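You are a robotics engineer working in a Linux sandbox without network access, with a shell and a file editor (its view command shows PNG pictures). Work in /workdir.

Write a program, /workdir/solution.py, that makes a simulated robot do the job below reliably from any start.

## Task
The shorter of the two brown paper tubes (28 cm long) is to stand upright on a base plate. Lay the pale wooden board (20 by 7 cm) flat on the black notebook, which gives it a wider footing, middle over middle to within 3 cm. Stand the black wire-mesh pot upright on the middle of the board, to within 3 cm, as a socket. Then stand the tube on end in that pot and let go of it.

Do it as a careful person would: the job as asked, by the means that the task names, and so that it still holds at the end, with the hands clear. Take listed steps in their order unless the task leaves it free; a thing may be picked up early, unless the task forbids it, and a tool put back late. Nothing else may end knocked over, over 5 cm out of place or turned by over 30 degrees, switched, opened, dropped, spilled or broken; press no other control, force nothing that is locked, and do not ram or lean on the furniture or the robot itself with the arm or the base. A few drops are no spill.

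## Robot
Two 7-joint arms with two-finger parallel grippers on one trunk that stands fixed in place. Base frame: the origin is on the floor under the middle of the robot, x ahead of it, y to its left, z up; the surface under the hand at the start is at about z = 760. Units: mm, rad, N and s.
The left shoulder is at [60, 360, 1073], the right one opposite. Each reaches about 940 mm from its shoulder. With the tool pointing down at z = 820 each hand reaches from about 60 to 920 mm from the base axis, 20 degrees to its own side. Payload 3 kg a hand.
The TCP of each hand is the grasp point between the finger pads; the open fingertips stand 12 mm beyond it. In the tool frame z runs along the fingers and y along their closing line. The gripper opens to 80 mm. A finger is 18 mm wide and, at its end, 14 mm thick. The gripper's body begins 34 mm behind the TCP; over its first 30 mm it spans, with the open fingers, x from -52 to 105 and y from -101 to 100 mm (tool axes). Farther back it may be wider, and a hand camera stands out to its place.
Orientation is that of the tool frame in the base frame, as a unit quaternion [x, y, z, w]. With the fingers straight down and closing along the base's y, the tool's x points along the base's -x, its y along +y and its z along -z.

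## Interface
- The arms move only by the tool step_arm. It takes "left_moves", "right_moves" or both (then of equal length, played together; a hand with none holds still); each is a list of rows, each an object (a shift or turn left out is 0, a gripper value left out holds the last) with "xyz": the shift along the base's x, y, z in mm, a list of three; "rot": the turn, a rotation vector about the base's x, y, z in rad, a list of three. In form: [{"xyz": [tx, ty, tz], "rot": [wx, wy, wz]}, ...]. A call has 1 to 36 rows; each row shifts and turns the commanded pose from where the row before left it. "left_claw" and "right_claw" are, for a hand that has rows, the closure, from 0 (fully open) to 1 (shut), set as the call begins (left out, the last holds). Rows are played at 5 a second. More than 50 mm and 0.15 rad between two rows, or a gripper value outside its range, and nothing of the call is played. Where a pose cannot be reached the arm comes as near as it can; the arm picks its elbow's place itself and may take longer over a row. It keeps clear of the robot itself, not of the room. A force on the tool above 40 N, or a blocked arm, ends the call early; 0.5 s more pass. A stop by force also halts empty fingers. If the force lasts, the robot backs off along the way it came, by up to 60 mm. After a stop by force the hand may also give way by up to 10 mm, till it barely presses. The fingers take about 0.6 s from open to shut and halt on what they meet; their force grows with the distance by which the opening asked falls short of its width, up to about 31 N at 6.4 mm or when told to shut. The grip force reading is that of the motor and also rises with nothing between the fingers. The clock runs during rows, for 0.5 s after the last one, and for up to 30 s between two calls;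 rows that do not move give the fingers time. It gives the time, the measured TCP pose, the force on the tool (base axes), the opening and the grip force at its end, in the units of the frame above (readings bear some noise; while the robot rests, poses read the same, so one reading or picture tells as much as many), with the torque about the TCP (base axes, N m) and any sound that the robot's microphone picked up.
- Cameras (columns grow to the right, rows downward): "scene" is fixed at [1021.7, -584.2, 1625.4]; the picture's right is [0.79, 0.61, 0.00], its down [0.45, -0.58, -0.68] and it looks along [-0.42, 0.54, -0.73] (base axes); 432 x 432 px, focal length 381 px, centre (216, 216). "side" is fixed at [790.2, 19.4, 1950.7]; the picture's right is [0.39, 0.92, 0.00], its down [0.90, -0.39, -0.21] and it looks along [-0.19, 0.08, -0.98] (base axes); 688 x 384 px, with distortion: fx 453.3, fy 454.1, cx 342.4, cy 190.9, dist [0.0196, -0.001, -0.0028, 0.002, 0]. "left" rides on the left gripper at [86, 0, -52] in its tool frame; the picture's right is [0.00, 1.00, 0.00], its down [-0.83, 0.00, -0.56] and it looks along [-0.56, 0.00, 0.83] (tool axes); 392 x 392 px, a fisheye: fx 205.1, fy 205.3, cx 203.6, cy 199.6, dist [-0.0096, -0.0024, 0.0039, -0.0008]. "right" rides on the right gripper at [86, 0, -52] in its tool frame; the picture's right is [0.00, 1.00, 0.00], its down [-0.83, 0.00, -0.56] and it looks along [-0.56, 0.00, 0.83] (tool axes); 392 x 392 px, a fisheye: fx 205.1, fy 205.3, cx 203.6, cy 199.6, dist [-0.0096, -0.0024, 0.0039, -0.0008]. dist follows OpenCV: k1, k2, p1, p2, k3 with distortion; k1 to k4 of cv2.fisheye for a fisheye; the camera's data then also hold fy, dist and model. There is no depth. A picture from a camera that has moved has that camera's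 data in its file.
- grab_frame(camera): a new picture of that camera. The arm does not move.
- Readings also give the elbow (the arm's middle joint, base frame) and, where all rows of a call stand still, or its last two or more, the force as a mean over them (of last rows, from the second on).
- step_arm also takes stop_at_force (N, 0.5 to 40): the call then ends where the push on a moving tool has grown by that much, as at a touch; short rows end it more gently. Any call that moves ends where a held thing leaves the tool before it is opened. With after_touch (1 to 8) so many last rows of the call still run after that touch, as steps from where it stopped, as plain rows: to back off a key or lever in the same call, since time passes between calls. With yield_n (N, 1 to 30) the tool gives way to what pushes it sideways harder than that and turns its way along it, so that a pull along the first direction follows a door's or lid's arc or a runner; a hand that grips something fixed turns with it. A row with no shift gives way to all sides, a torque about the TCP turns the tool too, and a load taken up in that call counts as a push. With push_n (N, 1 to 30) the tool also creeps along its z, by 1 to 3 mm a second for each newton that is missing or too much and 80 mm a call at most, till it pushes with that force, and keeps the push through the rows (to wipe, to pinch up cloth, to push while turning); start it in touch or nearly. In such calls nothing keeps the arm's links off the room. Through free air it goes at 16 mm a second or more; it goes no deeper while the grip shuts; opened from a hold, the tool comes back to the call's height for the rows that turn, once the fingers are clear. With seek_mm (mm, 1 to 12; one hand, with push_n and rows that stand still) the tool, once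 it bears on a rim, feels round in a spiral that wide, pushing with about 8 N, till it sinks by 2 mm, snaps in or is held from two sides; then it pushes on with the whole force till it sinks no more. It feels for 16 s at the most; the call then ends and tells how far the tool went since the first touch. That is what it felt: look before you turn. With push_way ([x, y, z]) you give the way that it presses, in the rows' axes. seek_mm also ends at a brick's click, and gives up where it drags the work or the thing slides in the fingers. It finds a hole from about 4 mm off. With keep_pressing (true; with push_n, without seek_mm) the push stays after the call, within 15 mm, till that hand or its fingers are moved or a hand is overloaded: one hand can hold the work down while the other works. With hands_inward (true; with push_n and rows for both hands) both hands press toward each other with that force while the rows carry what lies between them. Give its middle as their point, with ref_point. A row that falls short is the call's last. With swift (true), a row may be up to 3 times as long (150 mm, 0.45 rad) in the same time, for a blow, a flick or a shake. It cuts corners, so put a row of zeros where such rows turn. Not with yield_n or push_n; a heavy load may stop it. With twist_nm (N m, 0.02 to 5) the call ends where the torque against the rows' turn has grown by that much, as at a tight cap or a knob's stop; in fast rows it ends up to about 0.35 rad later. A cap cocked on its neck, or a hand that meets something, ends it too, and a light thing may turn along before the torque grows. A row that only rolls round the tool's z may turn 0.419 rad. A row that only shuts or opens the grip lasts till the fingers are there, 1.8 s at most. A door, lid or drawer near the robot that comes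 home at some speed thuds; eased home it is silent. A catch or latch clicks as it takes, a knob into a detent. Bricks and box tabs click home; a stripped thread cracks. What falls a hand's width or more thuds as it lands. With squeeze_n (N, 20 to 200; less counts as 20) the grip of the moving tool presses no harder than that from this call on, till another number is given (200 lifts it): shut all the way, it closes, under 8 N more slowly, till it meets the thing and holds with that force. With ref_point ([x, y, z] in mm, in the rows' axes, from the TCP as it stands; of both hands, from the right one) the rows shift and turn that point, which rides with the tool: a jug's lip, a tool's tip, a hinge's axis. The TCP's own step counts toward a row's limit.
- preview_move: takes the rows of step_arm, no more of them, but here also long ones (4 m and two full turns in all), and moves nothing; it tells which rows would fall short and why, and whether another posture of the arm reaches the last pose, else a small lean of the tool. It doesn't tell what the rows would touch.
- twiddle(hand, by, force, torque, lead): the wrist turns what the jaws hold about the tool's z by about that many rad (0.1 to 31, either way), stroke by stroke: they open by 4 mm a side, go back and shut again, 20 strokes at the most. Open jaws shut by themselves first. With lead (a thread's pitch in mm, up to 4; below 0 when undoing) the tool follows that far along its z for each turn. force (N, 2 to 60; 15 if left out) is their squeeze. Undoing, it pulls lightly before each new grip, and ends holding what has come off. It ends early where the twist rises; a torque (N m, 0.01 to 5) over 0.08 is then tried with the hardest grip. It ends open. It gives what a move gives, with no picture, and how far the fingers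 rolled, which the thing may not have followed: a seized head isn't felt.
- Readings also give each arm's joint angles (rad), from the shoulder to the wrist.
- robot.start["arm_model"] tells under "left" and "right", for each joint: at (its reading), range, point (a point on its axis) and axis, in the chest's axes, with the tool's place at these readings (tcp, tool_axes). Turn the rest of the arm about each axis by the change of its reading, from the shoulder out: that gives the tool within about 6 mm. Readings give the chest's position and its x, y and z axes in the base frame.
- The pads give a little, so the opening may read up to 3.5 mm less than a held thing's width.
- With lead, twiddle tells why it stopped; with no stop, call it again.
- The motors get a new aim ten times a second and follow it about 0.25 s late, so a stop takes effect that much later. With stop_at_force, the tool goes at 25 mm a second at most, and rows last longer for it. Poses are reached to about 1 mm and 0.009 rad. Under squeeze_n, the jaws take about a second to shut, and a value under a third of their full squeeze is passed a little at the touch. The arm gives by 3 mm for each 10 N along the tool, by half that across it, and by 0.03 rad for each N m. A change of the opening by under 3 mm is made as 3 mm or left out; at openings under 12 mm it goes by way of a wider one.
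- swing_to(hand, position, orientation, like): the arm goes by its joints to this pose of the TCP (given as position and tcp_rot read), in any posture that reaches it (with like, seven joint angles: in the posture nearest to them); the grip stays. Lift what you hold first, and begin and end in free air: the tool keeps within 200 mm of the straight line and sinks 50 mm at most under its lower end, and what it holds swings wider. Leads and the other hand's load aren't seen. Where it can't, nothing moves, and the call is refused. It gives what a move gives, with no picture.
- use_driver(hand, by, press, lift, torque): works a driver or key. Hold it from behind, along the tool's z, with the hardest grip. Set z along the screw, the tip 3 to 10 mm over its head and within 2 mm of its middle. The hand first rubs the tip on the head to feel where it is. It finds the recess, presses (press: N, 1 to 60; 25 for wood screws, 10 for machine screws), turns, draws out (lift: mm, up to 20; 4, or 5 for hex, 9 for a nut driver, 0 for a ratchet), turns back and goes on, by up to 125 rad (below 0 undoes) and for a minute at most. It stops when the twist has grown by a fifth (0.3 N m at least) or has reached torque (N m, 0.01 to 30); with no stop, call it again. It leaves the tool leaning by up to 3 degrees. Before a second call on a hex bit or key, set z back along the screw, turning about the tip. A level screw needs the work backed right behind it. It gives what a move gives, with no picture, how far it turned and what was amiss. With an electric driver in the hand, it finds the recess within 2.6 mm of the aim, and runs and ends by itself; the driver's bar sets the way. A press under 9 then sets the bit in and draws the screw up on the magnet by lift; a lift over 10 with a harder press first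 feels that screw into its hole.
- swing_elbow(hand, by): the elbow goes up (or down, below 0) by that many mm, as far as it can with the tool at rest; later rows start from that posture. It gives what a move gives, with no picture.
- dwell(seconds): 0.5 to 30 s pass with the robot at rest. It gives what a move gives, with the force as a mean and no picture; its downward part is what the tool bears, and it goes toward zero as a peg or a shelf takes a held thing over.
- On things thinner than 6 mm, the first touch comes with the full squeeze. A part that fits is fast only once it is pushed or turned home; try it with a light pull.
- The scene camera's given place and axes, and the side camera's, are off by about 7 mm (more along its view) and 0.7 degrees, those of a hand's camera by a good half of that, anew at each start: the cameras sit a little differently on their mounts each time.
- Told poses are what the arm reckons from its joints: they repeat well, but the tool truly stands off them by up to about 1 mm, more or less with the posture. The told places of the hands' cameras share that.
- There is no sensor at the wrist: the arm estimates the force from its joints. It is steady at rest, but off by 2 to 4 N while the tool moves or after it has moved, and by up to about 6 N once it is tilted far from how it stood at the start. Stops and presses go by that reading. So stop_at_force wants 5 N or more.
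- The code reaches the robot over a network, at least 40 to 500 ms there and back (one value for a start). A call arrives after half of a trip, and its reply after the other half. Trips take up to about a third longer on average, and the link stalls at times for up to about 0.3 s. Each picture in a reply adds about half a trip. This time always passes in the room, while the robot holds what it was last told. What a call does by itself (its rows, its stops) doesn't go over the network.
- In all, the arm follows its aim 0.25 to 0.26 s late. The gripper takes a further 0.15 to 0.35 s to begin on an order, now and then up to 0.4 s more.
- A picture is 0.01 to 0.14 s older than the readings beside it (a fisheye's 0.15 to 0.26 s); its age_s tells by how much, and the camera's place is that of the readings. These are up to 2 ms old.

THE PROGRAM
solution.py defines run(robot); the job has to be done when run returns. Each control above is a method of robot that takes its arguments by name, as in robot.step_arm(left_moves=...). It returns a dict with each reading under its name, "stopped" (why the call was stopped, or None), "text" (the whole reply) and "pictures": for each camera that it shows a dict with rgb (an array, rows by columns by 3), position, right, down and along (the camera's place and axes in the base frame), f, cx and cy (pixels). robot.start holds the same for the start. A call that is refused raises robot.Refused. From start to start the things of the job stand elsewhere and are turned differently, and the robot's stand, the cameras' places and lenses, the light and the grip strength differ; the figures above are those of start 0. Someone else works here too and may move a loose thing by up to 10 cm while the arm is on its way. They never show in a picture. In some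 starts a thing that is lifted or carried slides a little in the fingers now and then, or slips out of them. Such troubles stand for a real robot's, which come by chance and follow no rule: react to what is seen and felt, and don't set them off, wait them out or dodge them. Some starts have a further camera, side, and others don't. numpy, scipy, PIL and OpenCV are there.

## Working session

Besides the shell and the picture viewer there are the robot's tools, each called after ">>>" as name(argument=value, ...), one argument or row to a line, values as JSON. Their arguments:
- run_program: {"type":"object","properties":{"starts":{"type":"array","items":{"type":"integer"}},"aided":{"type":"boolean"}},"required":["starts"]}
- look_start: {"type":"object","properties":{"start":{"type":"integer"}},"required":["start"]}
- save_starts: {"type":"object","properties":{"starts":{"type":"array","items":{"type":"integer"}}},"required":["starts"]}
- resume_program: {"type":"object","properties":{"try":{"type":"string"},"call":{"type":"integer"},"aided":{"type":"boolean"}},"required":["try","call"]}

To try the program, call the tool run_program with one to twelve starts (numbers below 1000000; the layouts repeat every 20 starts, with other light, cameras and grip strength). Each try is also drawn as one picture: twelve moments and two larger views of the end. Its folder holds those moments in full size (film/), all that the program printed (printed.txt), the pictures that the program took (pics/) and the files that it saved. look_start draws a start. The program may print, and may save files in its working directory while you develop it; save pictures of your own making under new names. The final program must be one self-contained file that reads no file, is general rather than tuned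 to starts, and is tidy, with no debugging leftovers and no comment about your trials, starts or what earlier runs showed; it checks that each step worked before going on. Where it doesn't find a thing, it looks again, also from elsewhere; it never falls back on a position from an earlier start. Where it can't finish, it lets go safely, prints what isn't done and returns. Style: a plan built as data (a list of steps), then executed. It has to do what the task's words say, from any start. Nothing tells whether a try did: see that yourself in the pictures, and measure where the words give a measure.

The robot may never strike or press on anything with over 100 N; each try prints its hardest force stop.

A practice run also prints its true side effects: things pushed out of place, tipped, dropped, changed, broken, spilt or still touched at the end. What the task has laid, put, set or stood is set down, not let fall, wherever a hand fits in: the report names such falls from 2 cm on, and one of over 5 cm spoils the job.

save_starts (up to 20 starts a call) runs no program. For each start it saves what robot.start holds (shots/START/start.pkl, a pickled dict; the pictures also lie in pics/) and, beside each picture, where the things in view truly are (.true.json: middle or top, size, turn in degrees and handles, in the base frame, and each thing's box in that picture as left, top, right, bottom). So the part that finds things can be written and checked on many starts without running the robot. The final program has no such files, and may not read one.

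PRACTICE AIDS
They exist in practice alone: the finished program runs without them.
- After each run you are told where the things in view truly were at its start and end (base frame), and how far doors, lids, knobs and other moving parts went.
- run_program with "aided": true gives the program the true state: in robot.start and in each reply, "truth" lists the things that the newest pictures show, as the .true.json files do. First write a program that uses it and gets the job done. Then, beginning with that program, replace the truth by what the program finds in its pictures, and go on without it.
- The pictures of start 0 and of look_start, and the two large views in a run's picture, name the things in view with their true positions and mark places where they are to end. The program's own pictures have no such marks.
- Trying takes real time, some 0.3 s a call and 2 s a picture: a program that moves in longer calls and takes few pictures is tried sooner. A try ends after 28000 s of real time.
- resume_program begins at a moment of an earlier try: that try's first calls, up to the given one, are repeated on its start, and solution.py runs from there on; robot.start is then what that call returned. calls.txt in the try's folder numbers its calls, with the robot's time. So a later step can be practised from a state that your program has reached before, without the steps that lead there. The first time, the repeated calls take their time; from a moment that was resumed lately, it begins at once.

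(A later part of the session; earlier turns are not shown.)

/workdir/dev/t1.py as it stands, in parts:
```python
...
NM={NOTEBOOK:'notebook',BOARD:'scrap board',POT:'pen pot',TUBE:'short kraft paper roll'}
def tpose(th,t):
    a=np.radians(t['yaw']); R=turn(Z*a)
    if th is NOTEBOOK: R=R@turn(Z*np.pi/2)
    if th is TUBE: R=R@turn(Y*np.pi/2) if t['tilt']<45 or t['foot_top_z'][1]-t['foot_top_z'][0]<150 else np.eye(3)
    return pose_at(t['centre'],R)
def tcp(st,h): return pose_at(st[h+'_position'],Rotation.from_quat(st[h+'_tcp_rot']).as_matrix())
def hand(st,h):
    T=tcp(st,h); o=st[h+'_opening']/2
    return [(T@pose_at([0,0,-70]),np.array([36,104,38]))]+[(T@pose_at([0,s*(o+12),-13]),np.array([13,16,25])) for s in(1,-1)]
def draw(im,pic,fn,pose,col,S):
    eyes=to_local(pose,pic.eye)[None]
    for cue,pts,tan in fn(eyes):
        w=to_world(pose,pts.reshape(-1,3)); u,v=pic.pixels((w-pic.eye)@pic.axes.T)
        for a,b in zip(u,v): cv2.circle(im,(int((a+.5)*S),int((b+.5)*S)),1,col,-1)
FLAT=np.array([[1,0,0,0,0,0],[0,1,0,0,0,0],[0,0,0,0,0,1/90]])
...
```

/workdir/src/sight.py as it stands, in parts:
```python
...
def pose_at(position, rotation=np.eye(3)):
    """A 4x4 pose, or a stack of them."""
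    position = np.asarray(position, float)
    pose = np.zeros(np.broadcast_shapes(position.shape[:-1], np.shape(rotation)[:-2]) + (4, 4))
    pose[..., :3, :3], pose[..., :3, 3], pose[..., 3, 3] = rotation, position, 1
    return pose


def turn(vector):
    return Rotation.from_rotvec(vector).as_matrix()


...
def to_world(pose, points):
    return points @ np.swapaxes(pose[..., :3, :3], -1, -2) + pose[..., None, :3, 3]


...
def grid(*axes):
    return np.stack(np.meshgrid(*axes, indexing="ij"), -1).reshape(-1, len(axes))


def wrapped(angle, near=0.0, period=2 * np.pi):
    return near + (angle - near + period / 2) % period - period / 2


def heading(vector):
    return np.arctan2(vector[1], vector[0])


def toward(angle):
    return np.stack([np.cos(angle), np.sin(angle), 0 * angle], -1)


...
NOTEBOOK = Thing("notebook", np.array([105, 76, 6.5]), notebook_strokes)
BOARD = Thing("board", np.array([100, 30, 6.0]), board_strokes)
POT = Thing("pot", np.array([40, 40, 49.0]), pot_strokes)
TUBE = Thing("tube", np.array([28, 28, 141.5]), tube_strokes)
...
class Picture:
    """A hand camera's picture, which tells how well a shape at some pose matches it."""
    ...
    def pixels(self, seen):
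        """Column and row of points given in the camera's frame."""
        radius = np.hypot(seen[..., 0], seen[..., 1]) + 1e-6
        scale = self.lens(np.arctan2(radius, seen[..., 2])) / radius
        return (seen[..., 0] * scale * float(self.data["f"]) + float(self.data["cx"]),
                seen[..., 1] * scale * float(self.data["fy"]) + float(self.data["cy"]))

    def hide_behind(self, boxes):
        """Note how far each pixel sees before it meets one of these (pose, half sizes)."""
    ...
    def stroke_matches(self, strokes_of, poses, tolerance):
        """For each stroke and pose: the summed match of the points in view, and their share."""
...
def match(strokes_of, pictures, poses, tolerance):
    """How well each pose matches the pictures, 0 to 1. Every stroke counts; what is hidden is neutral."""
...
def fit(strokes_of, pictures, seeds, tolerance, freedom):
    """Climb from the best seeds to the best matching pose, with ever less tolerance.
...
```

View /workdir/view/b.png

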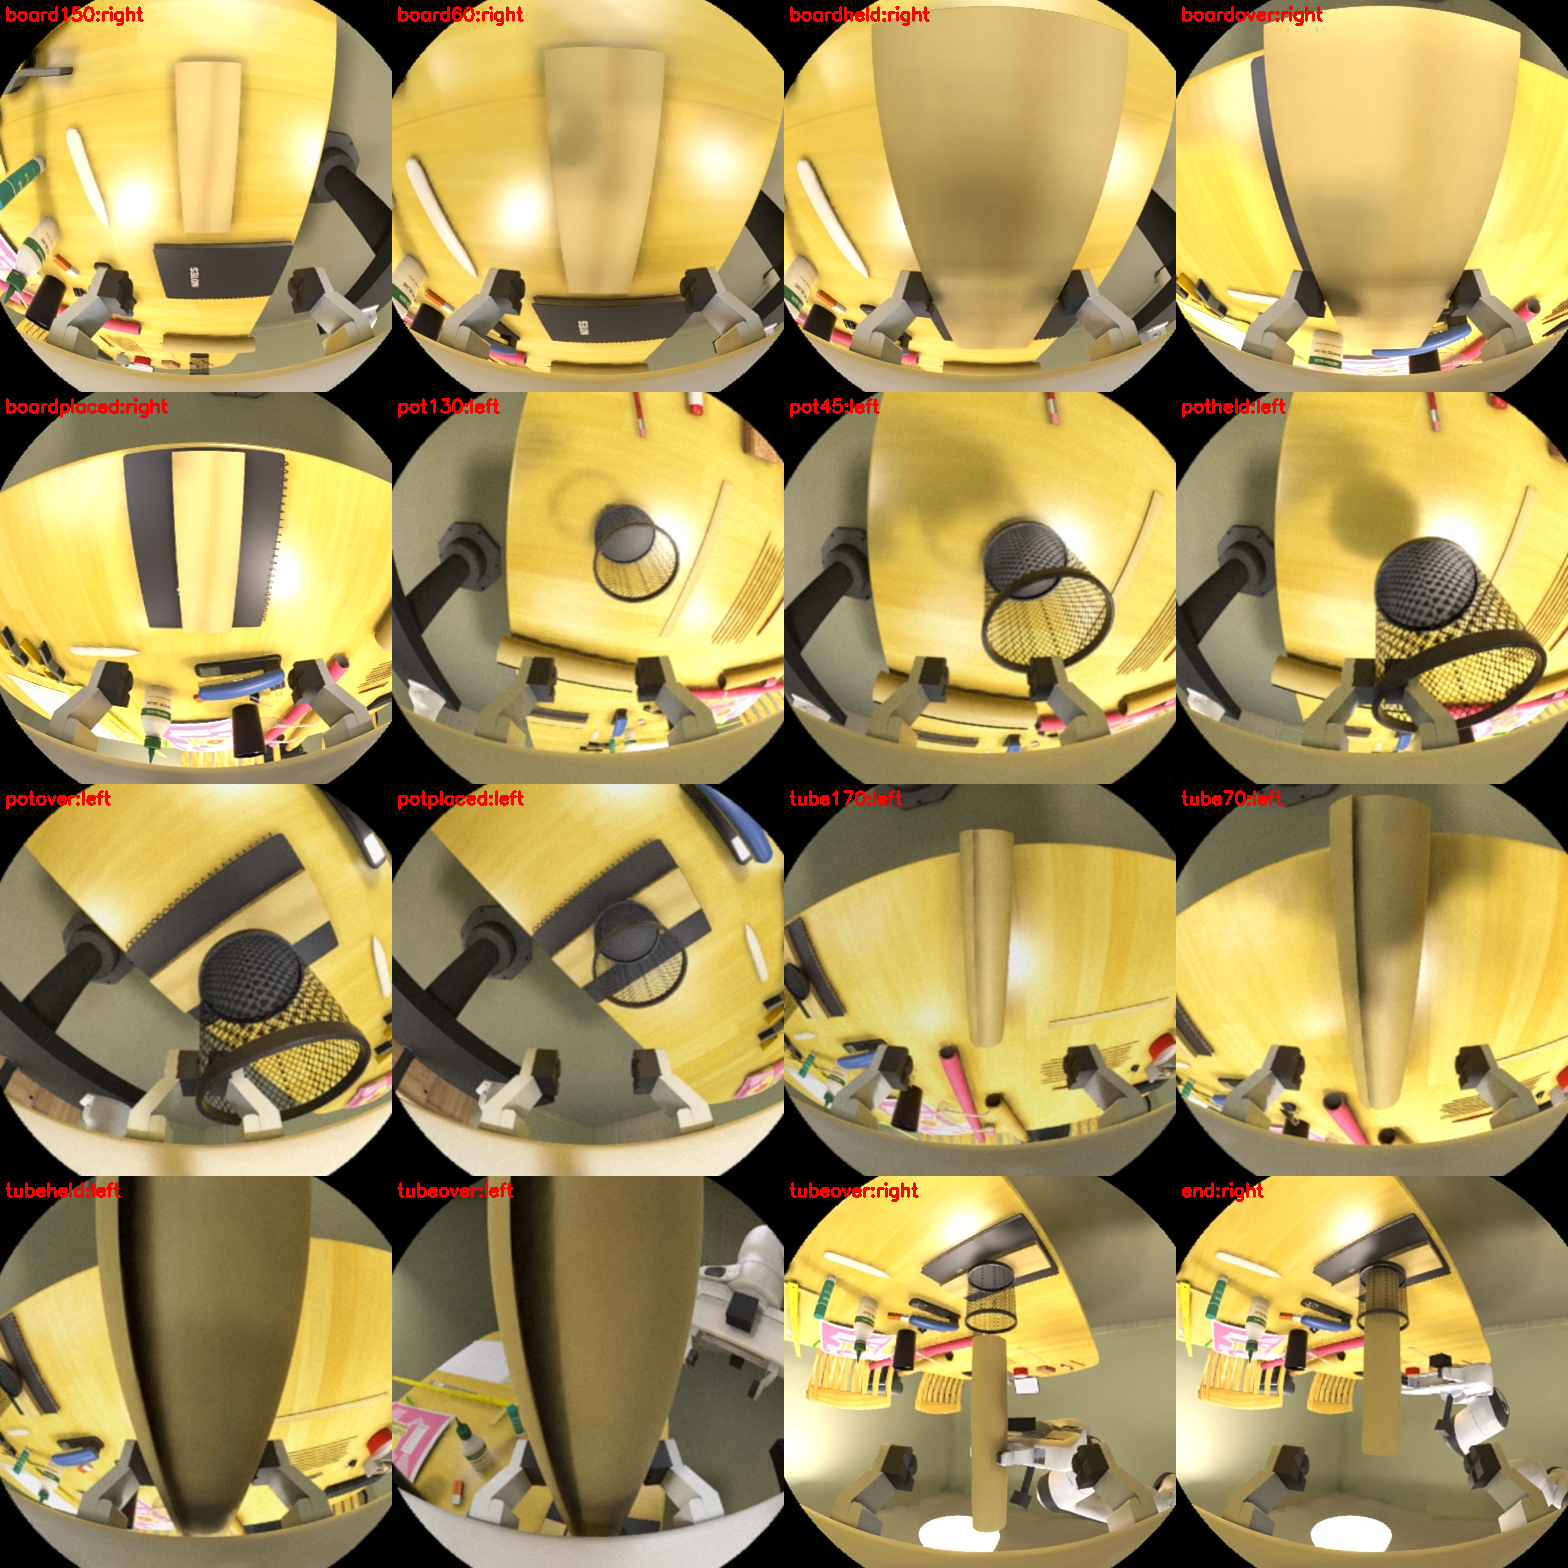

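```bash
cd /workdir && cat > dev/t2.py <<'EOF'
import sys; sys.path.insert(0,'dev')
from t1 import *
def near(th,q,r=100,da=np.pi/2):
    n=0 if th is POT else int(da/0.13)
    g=grid(np.arange(-r,r+1,10.),np.arange(-r,r+1,10.),np.arange(-n,n+1)*0.13)
    g=g+[3,4,0.04]
    return pose_at(q[:3,3]+np.c_[g[:,:2],0*g[:,0]],turn(g[:,2:]*Z)@q[:3,:3])
CASES=[('board150','right',BOARD),('board60','right',BOARD),('board150','right',NOTEBOOK),('boardplaced','right',BOARD),('boardplaced','right',NOTEBOOK),
('pot130','left',POT),('pot45','left',POT),('potover','left',BOARD),('potover','left',NOTEBOOK),('potplaced','left',POT),('potplaced','left',BOARD),('potplaced','left',NOTEBOOK),('tube170','left',TUBE),('tube70','left',TUBE),('tubeover','right',POT),('end','right',POT)]
if __name__=='__main__':
  logs={d[-1]:pickle.load(open(d+'/log.pkl','rb')) for d in sorted(glob.glob('runs/008_*'))}
  for tag,h,th in CASES:
    out=[]
    for d,L in logs.items():
      for e in L:
        if e[0]==tag and h in e[1]:
            _,P,T,st=e; pic=Picture(P[h]); pic.hide_behind(hand(st,h))
            q=tpose(th,T[NM[th]]); p,s=fit(th.strokes,[pic],near(th,q),8,FLAT); k=2 if th is TUBE else 0
            e=(p[:3,3]-q[:3,3])@tcp(st,h)[:3,:3]
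            out.append('%s:(%.0f,%.0f,%.0f) %.2f'%(d,e[0],e[1],np.degrees(wrapped(heading(p[:3,k])-heading(q[:3,k]),0,np.pi))*(th is not POT),s))
    print(tag,th.name,' '.join(out),flush=True)
EOF
time python3 dev/t2.py
```

```text
board150 board 0:(-7,4,-0) 0.60 2:(3,-1,-0) 0.90 3:(2,1,-0) 0.84 3:(-10,2,0) 0.55 3:(-12,2,1) 0.61 3:(-10,2,0) 0.60 4:(2,1,-0) 0.81 5:(6,-0,-0) 0.88 6:(-4,-3,-0) 0.88
board60 board 0:(-89,-63,86) 0.47 2:(3,0,-0) 0.79 3:(-7,1,-1) 0.55 3:(-2,-16,2) 0.52 3:(-59,-65,-89) 0.55 4:(2,1,-0) 0.85 5:(6,0,-0) 0.86 6:(-4,-3,-0) 0.84
board150 notebook 0:(-6,0,0) 0.81 2:(2,-2,0) 0.83 3:(-6,2,-0) 0.77 3:(-0,3,-1) 0.72 3:(-1,2,1) 0.72 3:(-0,3,-0) 0.71 4:(6,5,-2) 0.70 5:(3,-0,-1) 0.72 6:(-2,-0,1) 0.81
boardplaced board 0:(8,3,1) 0.54 2:(5,-0,0) 0.80 3:(4,2,0) 0.82 4:(3,1,-0) 0.77 5:(7,-1,0) 0.94 6:(-3,-3,-0) 0.90
boardplaced notebook 0:(4,-0,0) 0.53 2:(4,-1,1) 0.64 3:(3,5,0) 0.79 4:(2,1,0) 0.64 5:(6,1,-1) 0.73 6:(-5,-4,0) 0.65
pot130 pot 0:(-3,-1,0) 0.58 2:(-5,1,-0) 0.69 3:(-4,1,-0) 0.57 3:(-5,1,-0) 0.60 4:(-2,0,0) 0.74 5:(4,6,-0) 0.81 5:(3,6,-0) 0.75 5:(3,5,0) 0.76 6:(1,2,-0) 0.68
pot45 pot 0:(-5,-0,0) 0.60 2:(-5,-1,0) 0.64 3:(-7,11,0) 0.49 3:(-6,1,0) 0.52 4:(-4,2,-0) 0.64 5:(7,-8,0) 0.68 5:(5,5,-0) 0.68 6:(-3,3,0) 0.68
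potover board 0:(2,-0,0) 0.51 2:(-3,-0,1) 0.63 3:(61,-16,1) 0.59 4:(2,-3,-2) 0.62 5:(8,5,1) 0.60 6:(1,-1,-0) 0.61
potover notebook 0:(-2,1,0) 0.52 2:(-4,1,5) 0.49 3:(2,-2,0) 0.71 4:(-2,-1,0) 0.64 5:(4,6,-0) 0.62 6:(-1,2,0) 0.70
potplaced pot 0:(-2,2,-0) 0.63 2:(-6,-2,0) 0.64 3:(-1,2,-0) 0.65 4:(-2,1,0) 0.70 5:(3,8,-0) 0.72 6:(-3,3,0) 0.75
potplaced board 0:(-1,-2,-0) 0.50 2:(-4,-2,1) 0.66 3:(2,-1,-0) 0.60 4:(-1,-0,0) 0.56 5:(8,5,0) 0.67 6:(-0,2,-0) 0.62
potplaced notebook 0:(-1,0,-0) 0.65 2:(-5,-4,2) 0.51 3:(2,-2,0) 0.61 4:(-1,-1,-0) 0.64 5:(4,6,-0) 0.66 6:(0,2,0) 0.79
tube170 tube 0:(3,-1,-0) 0.64 2:(-8,0,0) 0.68 3:(3,-2,1) 0.52 4:(0,0,-0) 0.71 5:(7,6,-1) 0.64 6:(-0,1,-0) 0.71
tube70 tube 0:(-1,115,9) 0.59 2:(-9,1,0) 0.72 3:(99,109,0) 0.58 4:(0,-0,-0) 0.70 5:(5,4,-1) 0.66 6:(0,1,0) 0.67
tubeover pot 0:(5,2,0) 0.44 2:(7,-1,-0) 0.47 3:(-6,2,-0) 0.49 4:(3,-0,-0) 0.43 5:(11,1,-0) 0.45 6:(-5,-3,-0) 0.49
end pot 0:(24,-79,0) 0.32 2:(7,-1,0) 0.29 3:(74,15,-0) 0.27 4:(8,0,-0) 0.29 5:(11,0,-0) 0.45 6:(-1,-3,0) 0.28
real	0m29.287s
user	0m26.844s
sys	0m2.516s
```

```bash
cd /workdir && cat > dev/t3.py <<'EOF'
import sys; sys.path.insert(0,'dev')
from t2 import *
# usage: t3 start:tag:cam:thing[:k] ...   shows picture with fit (red) & truth (green), and cue maps
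TH={'b':BOARD,'n':NOTEBOOK,'p':POT,'t':TUBE}
rows=[]
for a in sys.argv[1:]:
    d,tag,h,t,*k=a.split(':'); th=TH[t]
    L=pickle.load(open(glob.glob('runs/00[38]_start'+d)[0]+'/log.pkl','rb'))
    _,P,T,st=[e for e in L if e[0]==tag][int(k[0]) if k else 0]
    pic=Picture(P[h]); pic.hide_behind(hand(st,h)); q=tpose(th,T[NM[th]])
    p,s=fit(th.strokes,[pic],near(th,q),8,FLAT); p2,s2=fit(th.strokes,[pic],near(th,q,10,0.01),6,FLAT)
    m,sh=pic.stroke_matches(th.strokes,np.array([p,p2]),1.5)
    print(a,'%.2f %.2f'%(s,s2),np.round(m/(sh+1e-6),2).T,np.round(sh,1).T)
    im=P[h]['rgb'][...,::-1].copy(); draw(im,pic,th.strokes,p,(0,0,255),1); draw(im,pic,th.strokes,p2,(255,0,0),1)
    g=lambda x: cv2.cvtColor(x,cv2.COLOR_GRAY2BGR)
    rows.append(np.hstack([im,g(pic.maps[0,:24].max(0)),g(pic.maps[0,24:48].max(0)),np.dstack([pic.maps[0,48],pic.maps[0,49]*0,pic.maps[0,49]])]))
cv2.imwrite('view/a.png',np.vstack(rows))
EOF
python3 dev/t3.py 0:board150:right:b 0:board60:right:b 3:tube70:left:t 0:tube70:left:t
```

```text
0:board150:right:b 0.60 0.58 [[0.9  0.78 0.   0.83 1.  ]
 [0.89 0.67 0.   0.84 1.  ]] [[1. 1. 1. 1. 1.]
 [1. 1. 1. 1. 1.]]
0:board60:right:b 0.48 0.45 [[0.7  0.   0.01 0.92 1.  ]
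 [0.92 0.4  0.01 0.36 1.  ]] [[1.  0.6 0.3 0.6 0.6]
 [1.  1.  1.  1.  1. ]]
3:tube70:left:t 0.58 0.50 [[1.   0.62 0.   0.63 0.  ]
 [1.   0.22 0.64 0.76 0.14]] [[0.7 0.5 0.  0.8 0. ]
 [1.  1.  1.  1.  1. ]]
0:tube70:left:t 0.60 0.57 [[1.   0.82 0.71 0.44 0.  ]
 [1.   0.5  0.74 0.57 0.19]] [[0.5 0.6 0.5 0.7 0. ]
 [1.  1.  1.  1.  1. ]]
```

View /workdir/view/a.png

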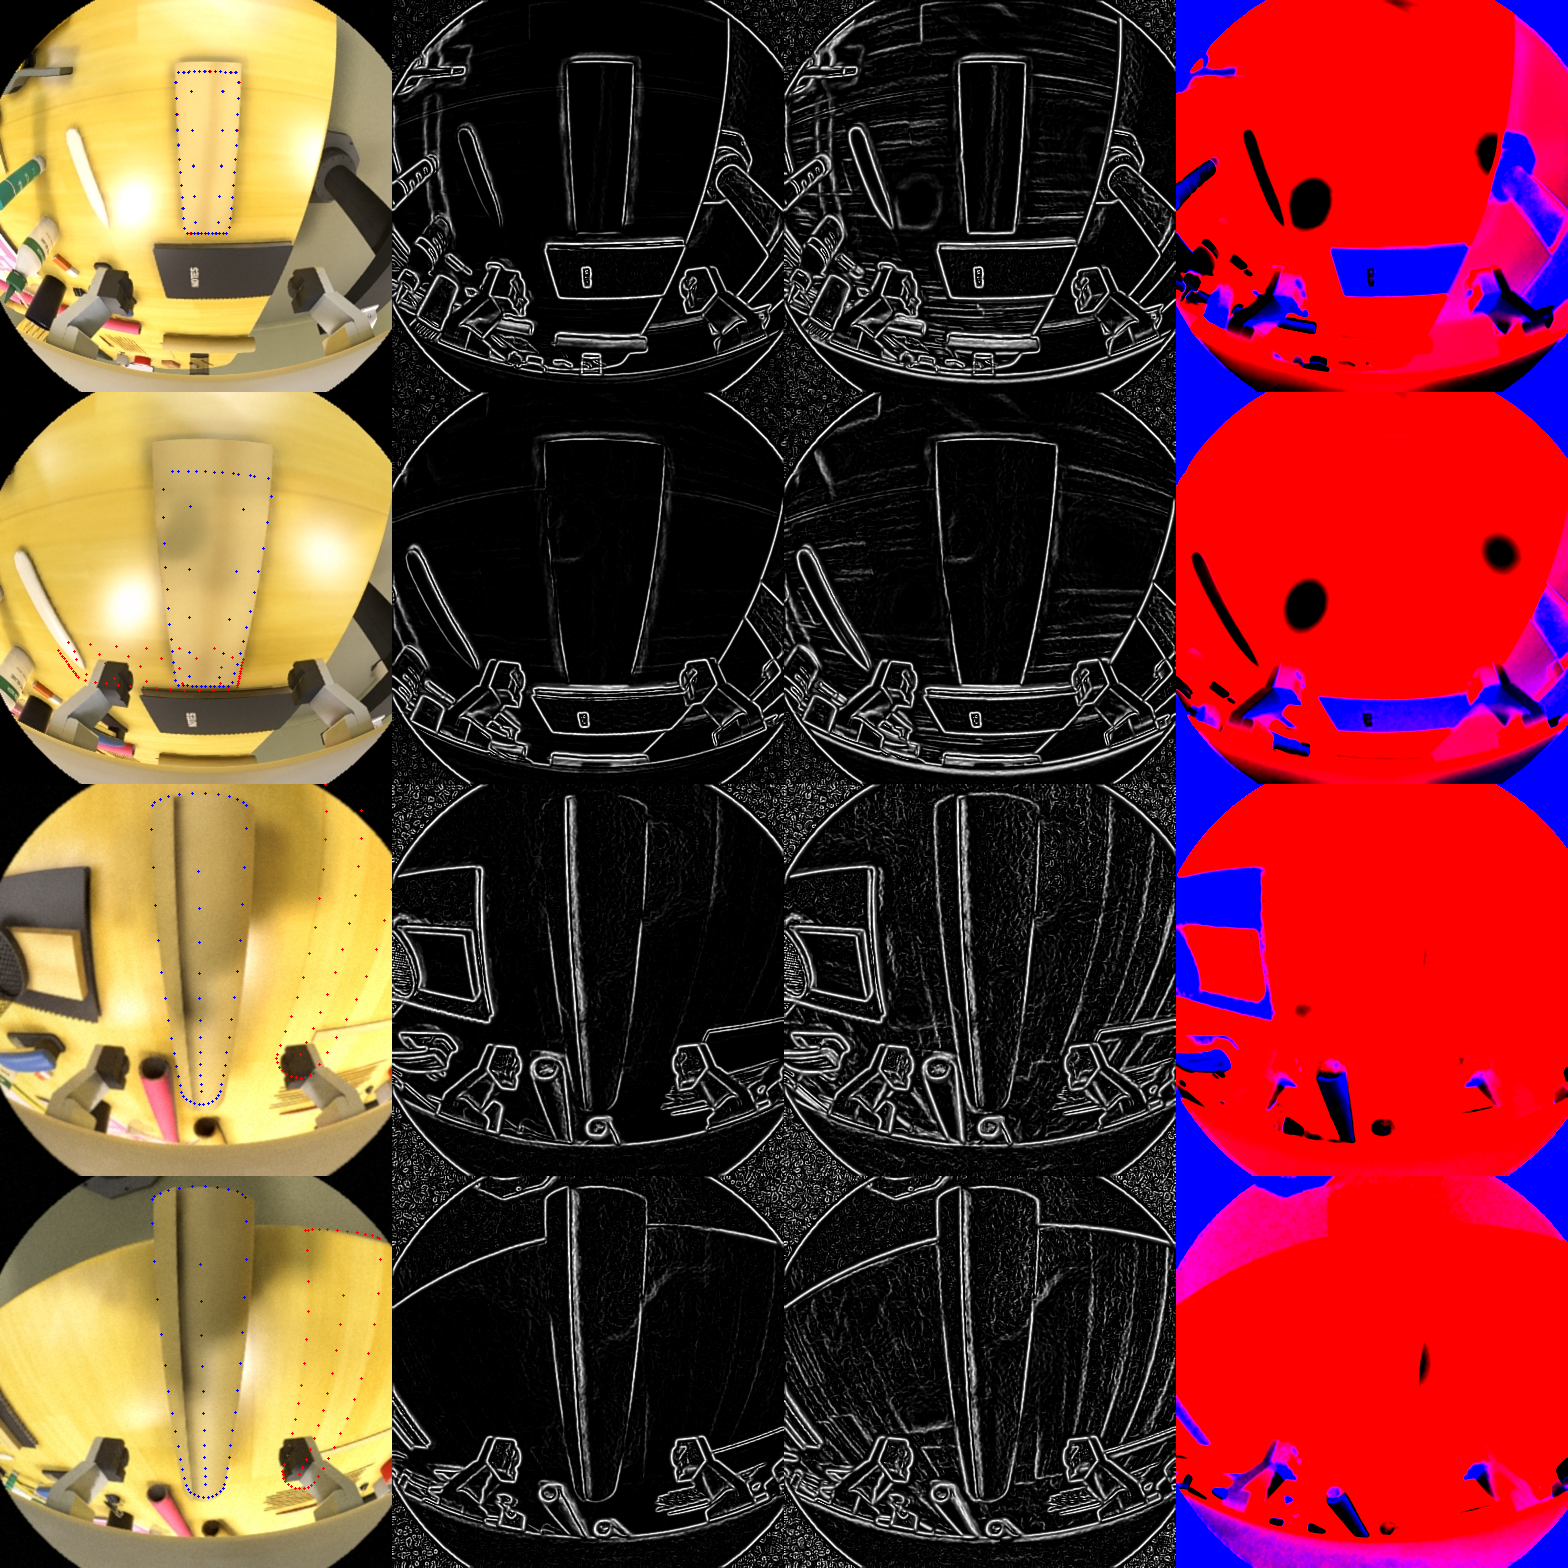

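```bash
cd /workdir && cat > dev/calib.py <<'EOF'
import sys; sys.path.insert(0,'dev')
from t2 import *
USE={'right':[('survey',NOTEBOOK),('survey',BOARD),('board150',BOARD),('board60',BOARD),('board150',NOTEBOOK),('boardheld',BOARD),('boardplaced',BOARD),('boardplaced',NOTEBOOK),('tubeover',POT)],
'left':[('survey',POT),('survey',NOTEBOOK),('pot130',POT),('pot45',POT),('potheld',POT),('potplaced',POT),('potplaced',BOARD),('potplaced',NOTEBOOK),('potover',BOARD),('tube170',TUBE),('survey',TUBE)]}
res={}
for d in sorted(glob.glob('runs/008_*')):
  L=pickle.load(open(d+'/log.pkl','rb'))
  for h in USE:
    items=[]
    for tag,th in USE[h]:
      for e in [e for e in L if e[0]==tag and h in e[1]][:1]:
        _,P,T,st=e
        if th is not TUBE and T[NM[th]]['tilt']>1.5: continue
        pic=Picture(P[h]); pic.hide_behind(hand(st,h)); C=pose_at(pic.eye,tcp(st,h)[:3,:3])
        items.append((pic,th,tpose(th,T[NM[th]]),C))
    mu=np.zeros(6); sd=np.array([4,4,4,.007,.007,.007])
    for it in range(26):
        D=mu+RANDOM.normal(size=(400,6))*sd; M=np.linalg.inv(pose_at(D[:,:3],turn(D[:,3:])))
        tol=max(0.1,3*0.8**it)
        s=np.mean([match(th.strokes,[pic],C@M@np.linalg.inv(C)@q,tol) for pic,th,q,C in items],0)
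        top=D[np.argsort(-s)[:50]]; mu=top.mean(0); sd=0.5*sd+0.5*top.std(0)*1.15
    res[d[-1],h]=mu
    print(d[-1],h,np.round(mu[:3],1),np.round(np.degrees(mu[3:]),2),'%.2f'%s.max(),flush=True)
pickle.dump(res,open('dev/mounts.pkl','wb'))
EOF
time python3 dev/calib.py
```

```text
0 right [-3.3 -5.2  9.2] [-0.59  0.02 -0.04] 0.60
0 left [-4.6  0.6  3.8] [-0.14  0.67 -0.13] 0.51
2 right [-2.1 -1.2  2.6] [-0.42 -0.55 -0.16] 0.57
2 left [ 4.8  2.  -5.2] [0.22 0.44 0.41] 0.45
3 right [-2.4 -1.2  5.1] [ 0.13 -0.13 -0.17] 0.58
3 left [-3.5 -1.5  6.6] [-0.22  0.33 -0.38] 0.42
4 right [-1.6 -1.8 -0.8] [-0.2  -0.25  0.05] 0.61
4 left [-1.6  3.1  0. ] [ 0.9   0.35 -0.28] 0.45
5 right [-5.2 -0.8  1.9] [-0.15 -0.38 -0.18] 0.61
5 left [-2.3 -5.3  0.3] [ 0.35 -0.63 -0.61] 0.44
6 right [ 3.8  2.2 -1.3] [-0.25  0.01 -0.02] 0.63
6 left [-2.7 -1.1  0. ] [ 0.2   0.59 -0.17] 0.47
real	0m29.039s
user	0m25.861s
sys	0m3.350s
```

```bash
cd /workdir && cat > dev/pads.py <<'EOF'
import sys; sys.path.insert(0,'dev')
from t2 import *
M=pickle.load(open('dev/mounts.pkl','rb'))
rows=[]
for d,h,tag in (('0','right','board60'),('2','left','pot130'),('5','right','end')):
    L=pickle.load(open('runs/008_start'+d+'/log.pkl','rb')); _,P,T,st=[e for e in L if e[0]==tag][0]
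    pic=Picture(P[h]); Tc=tcp(st,h); R=Tc[:3,:3]; mu=M[d,h]
    pic.eye=pic.eye+R@mu[:3]; pic.axes=pic.axes@(R@turn(mu[3:])@R.T).T
    S=5; im=cv2.resize(np.clip((P[h]['rgb'][...,::-1]/255.)**0.6*255,0,255).astype(np.uint8),None,fx=S,fy=S,interpolation=cv2.INTER_CUBIC)
    o=st[h+'_opening']/2; print(o)
    for s in(1,-1):
        c=grid([-9,9],[s*o,s*(o+14)],[-12,12])
        u,v=pic.pixels((to_world(Tc,c)-pic.eye)@pic.axes.T)
        for i in range(8):
            for j in(1,2,4):
                if i&j: cv2.line(im,(int((u[i]+.5)*S),int((v[i]+.5)*S)),(int((u[i^j]+.5)*S),int((v[i^j]+.5)*S)),(0,0,255),1)
    rows.append(im[255*S:355*S,45*S:365*S])
cv2.imwrite('view/a.png',np.vstack(rows))
EOF
python3 dev/pads.py
```

```text
40.0
19.95
39.95
```

View /workdir/view/a.png

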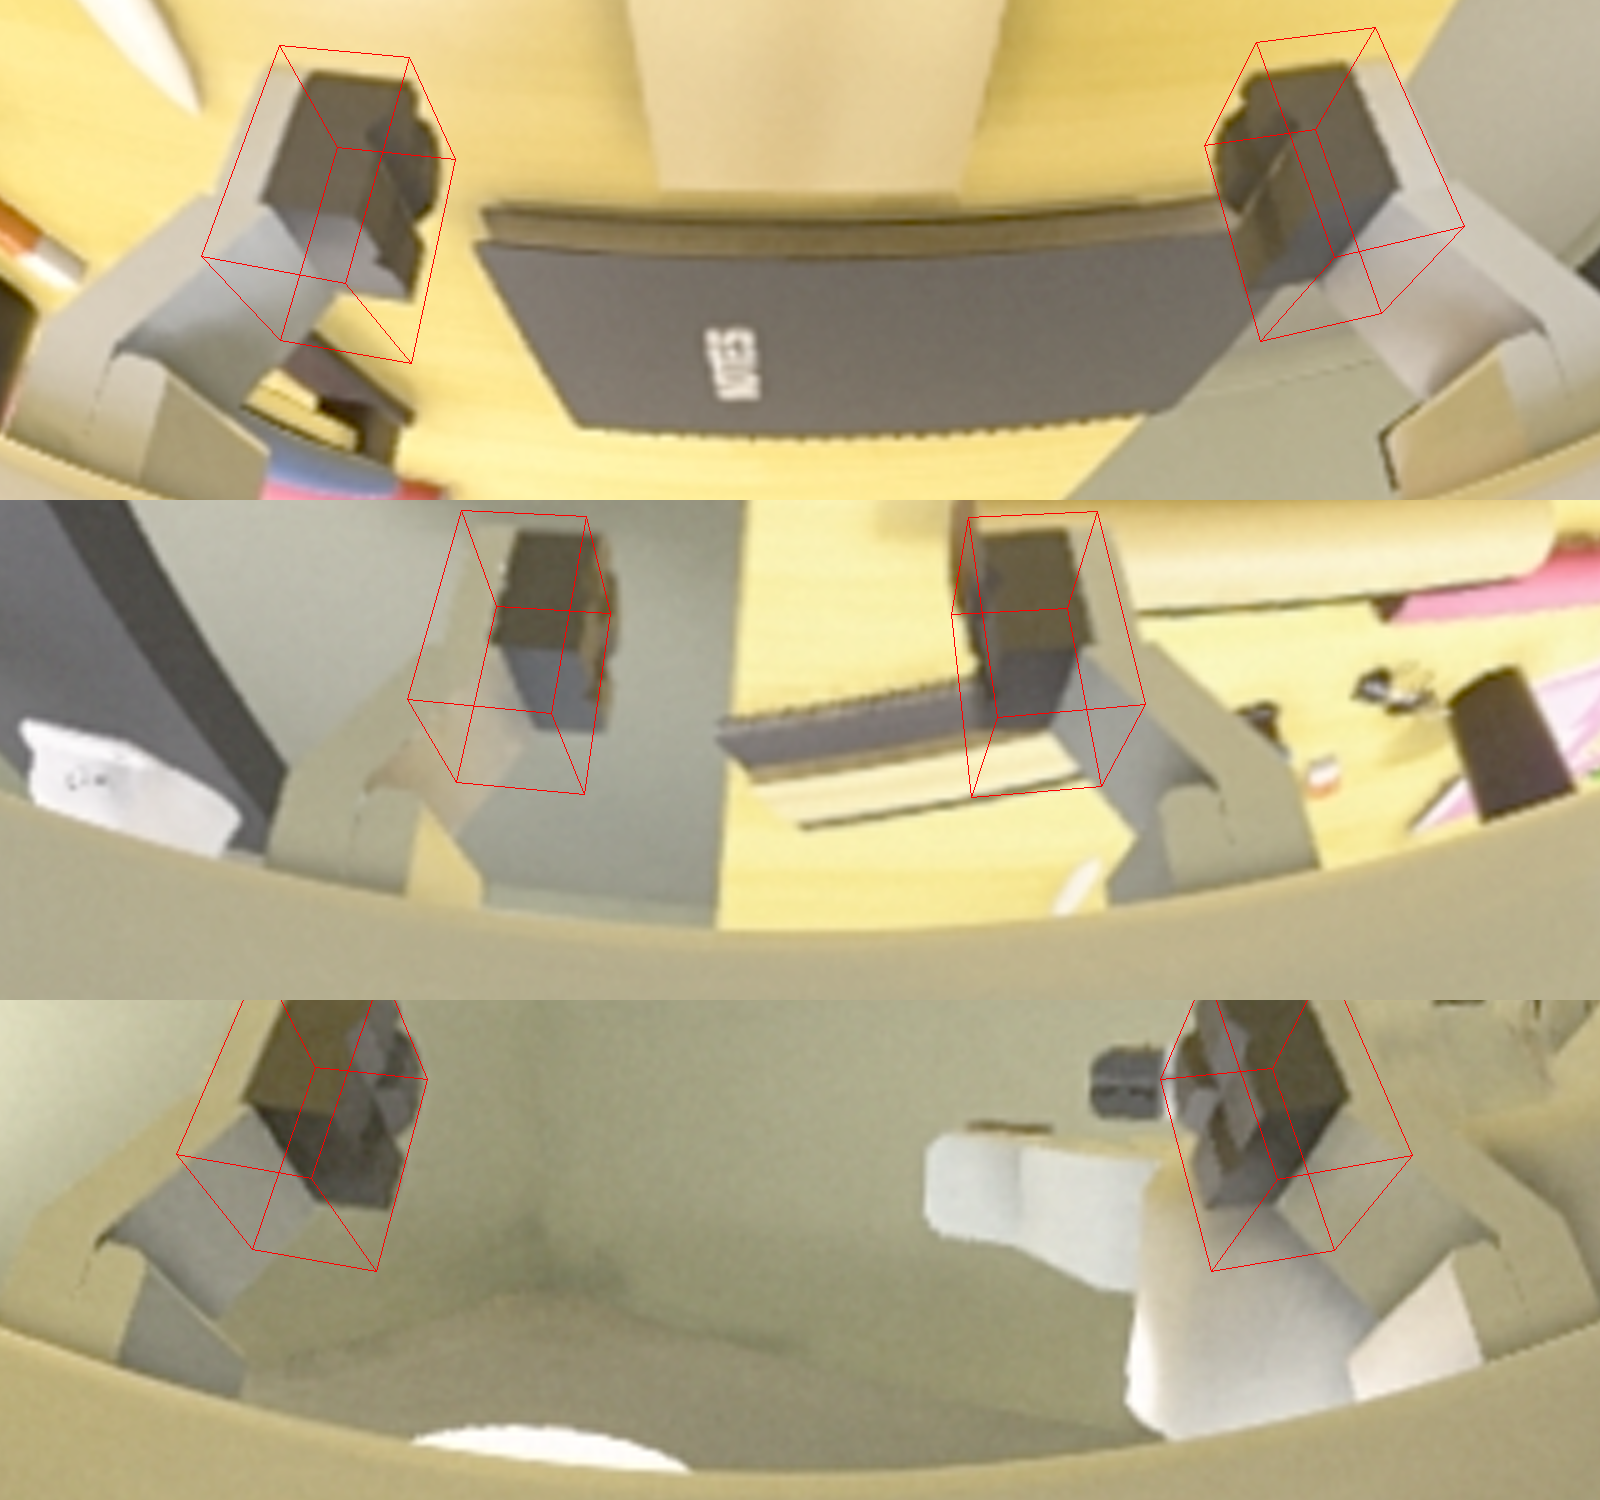

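```bash
cd /workdir && cat > dev/pads2.py <<'EOF'
import sys; sys.path.insert(0,'dev')
from t2 import *
M=pickle.load(open('dev/mounts.pkl','rb'))
def padmodel(o,xh,yi,yo,zt,zb):
    def f(eyes):
        out=[]
        for s in (1,-1):
            c=np.array([[xh,o+yi,zt],[xh,o+yo,zt],[xh,o+yo,zb],[-xh,o+yo,zb],[-xh,o+yi,zb]])*[1,s,1]
            for a,b in zip(c,c[1:]):
                out.append(('dark edge',(a+b)/2+SPAN[:,None]*(b-a)*0.45,-s*(b-a)/np.linalg.norm(b-a)))
        return out
    return f
items=[]
for d in '023456':
    L=pickle.load(open('runs/008_start'+d+'/log.pkl','rb'))
    for h,tags in (('left',('start','survey','pot130','tube170')),('right',('start','survey','board150','board60'))):
        for tag in tags:
            _,P,T,st=[e for e in L if e[0]==tag][0]
            pic=Picture(P[h]); Tc=tcp(st,h); R=Tc[:3,:3]; mu=M[d,h]
            told=(pic.eye.copy(),pic.axes.copy())
            pic.eye=pic.eye+R@mu[:3]; pic.axes=pic.axes@(R@turn(mu[3:])@R.T).T
            items.append((d,h,tag,pic,Tc,st[h+'_opening']/2,told))
mu=np.array([8.7,1.5,11,8.5,-8]); sd=np.ones(5)*1.0
for it in range(8):
    D=mu+RANDOM.normal(size=(60,5))*sd
    s=np.array([np.mean([match(padmodel(o,*v),[pic],Tc[None],0.6)[0] for _,_,_,pic,Tc,o,_ in items[::3]]) for v in D])
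    top=D[np.argsort(-s)[:12]]; mu=top.mean(0); sd=0.5*sd+0.5*top.std(0)
    print(np.round(mu,2),s.max())
mu[0]=8.7; mu[1]=2
E=[]
for d,h,tag,pic,Tc,o,told in items:
    pic.eye,pic.axes=told
    sds=pose_at(to_world(Tc,grid(*[np.arange(-12,12.1,1.5)]*3)),Tc[:3,:3])
    p,s=fit(padmodel(o,*mu),[pic],sds,1.2,np.eye(6)[:3])
    sh=-(p[:3,3]-Tc[:3,3])@Tc[:3,:3]
    m=M[d,h]; eff=m[:3]+np.cross(m[3:],[-86,0,52])
    E.append(sh-eff)
    print(d,h,tag,np.round(sh,1),np.round(sh-eff,1),'%.2f'%s)
print(np.median(E,0),np.std(E,0))
EOF
time python3 dev/pads2.py
```

```text
[ 8.58  1.38 10.23  8.79 -7.03] 0.28129828110867516
[ 8.37  1.4   9.87  9.13 -6.2 ] 0.3926479807487386
[ 8.25  1.32  9.64  9.53 -5.6 ] 0.44890216877381406
[ 8.4   1.42  9.69  9.87 -4.92] 0.4664079315845517
[ 8.63  1.54  9.54  9.54 -4.78] 0.4853936383410882
[ 8.75  1.19  9.46  9.64 -4.79] 0.4835713005316983
[ 8.92  0.84  9.44  9.46 -4.7 ] 0.48063148737794337
[ 9.03  0.96  9.41  9.29 -4.81] 0.4878379527880434
0 left start [-2.4 -0.3  4.9] [ 1.5 -1.2  0. ] 0.70
0 left survey [-1.9 -0.1  4.8] [ 2.1 -1.  -0.1] 0.86
0 left pot130 [-1.7 -0.5  4.3] [ 2.3 -1.4 -0.5] 0.96
0 left tube170 [-2.2 -0.6  4.9] [ 1.8 -1.5  0. ] 0.88
0 right start [-3.3 -3.8 10.6] [-0.   0.8  1.3] 0.78
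0 right survey [-3.1 -2.8 10. ] [0.2 1.8 0.8] 0.82
0 right board150 [-3.4 -4.1  9.9] [-0.1  0.5  0.6] 0.80
0 right board60 [-3.6 -4.2 10.4] [-0.3  0.4  1.1] 0.89
2 left start [ 8.1 -0.1 -5.8] [ 3.  -1.3 -1.3] 0.75
2 left survey [ 8.  -0.3 -5.8] [ 2.9 -1.5 -1.3] 0.93
2 left pot130 [ 7.8 -0.3 -7. ] [ 2.6 -1.5 -2.4] 0.94
2 left tube170 [ 8.4 -0.5 -6. ] [ 3.2 -1.6 -1.5] 0.86
2 right start [-2.5 -0.1  1.6] [ 0.1  0.4 -0.2] 0.89
2 right survey [-3.2 -0.4  1.9] [-0.6  0.1  0.1] 0.86
2 right board150 [-2.2 -0.1  1.9] [0.4 0.5 0.2] 0.82
2 right board60 [-2.8 -0.3  2.4] [-0.1  0.2  0.6] 0.87
3 left start [-2.1 -0.4  4.5] [ 1.1  0.3 -2.6] 0.73
3 left survey [-1.7  0.1  4.7] [ 1.5  0.8 -2.4] 0.92
3 left pot130 [-2.  -1.5  4. ] [ 1.3 -0.8 -3.1] 0.94
3 left tube170 [-1.6 -0.8  4. ] [ 1.6 -0.1 -3.1] 0.84
3 right start [-3.4 -1.4  4.1] [-0.9 -0.4 -0.8] 0.89
3 right survey [-3.2 -1.6  4.1] [-0.7 -0.6 -0.8] 0.86
3 right board150 [-3.2 -1.3  4.1] [-0.7 -0.2 -0.9] 0.88
3 right board60 [-2.8 -1.1  3.7] [-0.3 -0.1 -1.3] 0.92
4 left start [ 0.7 -0.9 -0.9] [ 2.  -3.6 -1.5] 0.75
4 left survey [ 0.8 -1.1 -0.6] [ 2.1 -3.8 -1.2] 0.90
4 left pot130 [ 2.1  0.5 -0.8] [ 3.4 -2.2 -1.4] 0.95
4 left tube170 [ 0.4 -0.8 -0.2] [ 1.7 -3.5 -0.7] 0.89
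4 right start [-1.4 -1.5 -1.4] [ 0.4  0.1 -0.2] 0.88
4 right survey [-1.5 -1.2 -1.2] [ 0.4  0.5 -0. ] 0.80
4 right board150 [-1.8 -1.4 -1.8] [ 0.   0.3 -0.7] 0.83
4 right board60 [-2.2 -1.9 -1.5] [-0.4 -0.2 -0.3] 0.93
5 left start [-2.8 -4.5 -2.1] [ 0.1  0.2 -1.5] 0.88
5 left survey [-2.8 -4.7 -2.2] [ 0.1  0.  -1.6] 0.94
5 left pot130 [-2.3 -5.4 -2.7] [ 0.6 -0.7 -2.1] 0.95
5 left tube170 [-4.  -5.3 -2.7] [-1.1 -0.6 -2.1] 0.94
5 right start [-5.8 -0.6  1.8] [-0.3 -0.2  0.5] 0.91
5 right survey [-6.  -0.6  1.7] [-0.4 -0.3  0.4] 0.82
5 right board150 [-5.9 -0.3  1.8] [-0.3  0.1  0.5] 0.92
5 right board60 [-5.9 -0.6  1.1] [-0.3 -0.2 -0.2] 0.93
6 left start [-0.5 -1.4 -0. ] [ 1.6 -0.3 -0.9] 0.79
6 left survey [-0.4 -1.8  0.4] [ 1.7 -0.7 -0.5] 0.93
6 left pot130 [ 0.8 -2.5 -0.5] [ 2.9 -1.5 -1.4] 0.94
6 left tube170 [-0.1 -2.  -0.3] [ 2.1 -1.  -1.2] 0.88
6 right start [ 4.4  3.1 -0.9] [0.5 0.6 0.4] 0.89
6 right survey [ 4.   3.  -0.8] [0.2 0.5 0.6] 0.87
6 right board150 [ 4.5  3.6 -1.4] [ 0.7  1.1 -0.1] 0.89
6 right board60 [ 4.3  3.3 -1. ] [0.5 0.8 0.3] 0.93
[ 0.43997174 -0.18676636 -0.61285263] [1.21450825 1.16035624 1.07362113]
real	0m18.973s
user	0m16.203s
sys	0m2.759s
```

```bash
cd /workdir && cat > dev/zoom.py <<'EOF'
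import sys; sys.path.insert(0,'dev')
from t2 import *
def padmodel(o,xh=8.7,yi=2,yo=9.4,zt=9.3,zb=-4.8):
    def f(eyes):
        out=[]
        for s in (1,-1):
            c=np.array([[xh,o+yi,zt],[xh,o+yo,zt],[xh,o+yo,zb],[-xh,o+yo,zb],[-xh,o+yi,zb]])*[1,s,1]
            for a,b in zip(c,c[1:]):
                out.append(('dark edge',(a+b)/2+SPAN[:,None]*(b-a)*0.45,-s*(b-a)/np.linalg.norm(b-a)))
        return out
    return f
def calib(L,h):
    _,P,T,st=L[1]; pic=Picture(P[h]); Tc=tcp(st,h)
    p,s=fit(padmodel(st[h+'_opening']/2),[pic],pose_at(to_world(Tc,grid(*[np.arange(-12,12.1,1.5)]*3)),Tc[:3,:3]),1.2,np.eye(6)[:3])
    return -(p[:3,3]-Tc[:3,3])@Tc[:3,:3]
if __name__=='__main__':
  ims=[]
  for a in sys.argv[1:]:
    d,tag,h,t=a.split(':'); th={'p':POT,'t':TUBE}[t]
    L=pickle.load(open('runs/008_start'+d+'/log.pkl','rb')); _,P,T,st=[e for e in L if e[0]==tag][0]
    pic=Picture(P[h],tcp(st,h)[:3,:3]@calib(L,h)); q=tpose(th,T[NM[th]])
    pts=np.vstack([th.half[0]*toward(np.arange(36)*np.pi/18)+Z*z for z in (th.half[2],-th.half[2])])
    u,v=pic.pixels((to_world(q,pts)-pic.eye)@pic.axes.T)
    c=np.array([u.max()+u.min(),v.max()+v.min()])/2; w=max(np.ptp(u),np.ptp(v))*1.2; S=520/w
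    A=np.array([[S,0,260-S*c[0]],[0,S,260-S*c[1]]])
    im=cv2.warpAffine(((P[h]['rgb'][...,::-1]/255.)**0.7*255).astype(np.uint8),A,(520,520),flags=cv2.INTER_CUBIC)
    for x,y in zip(u,v): cv2.circle(im,(int(A[0]@[x,y,1]),int(A[1]@[x,y,1])),2,(0,0,255),-1)
    cv2.putText(im,a,(5,20),0,0.6,(0,0,255),2); ims.append(im)
  cv2.imwrite('view/a.png',np.vstack([np.hstack(ims[i:i+3]) for i in range(0,len(ims),3)]))
EOF
python3 dev/zoom.py 4:pot45:left:p 2:potheld:left:p 6:pot130:left:p 0:potplaced:left:p 2:tubeover:right:p 4:end:right:p
```

```text
(no output)
```

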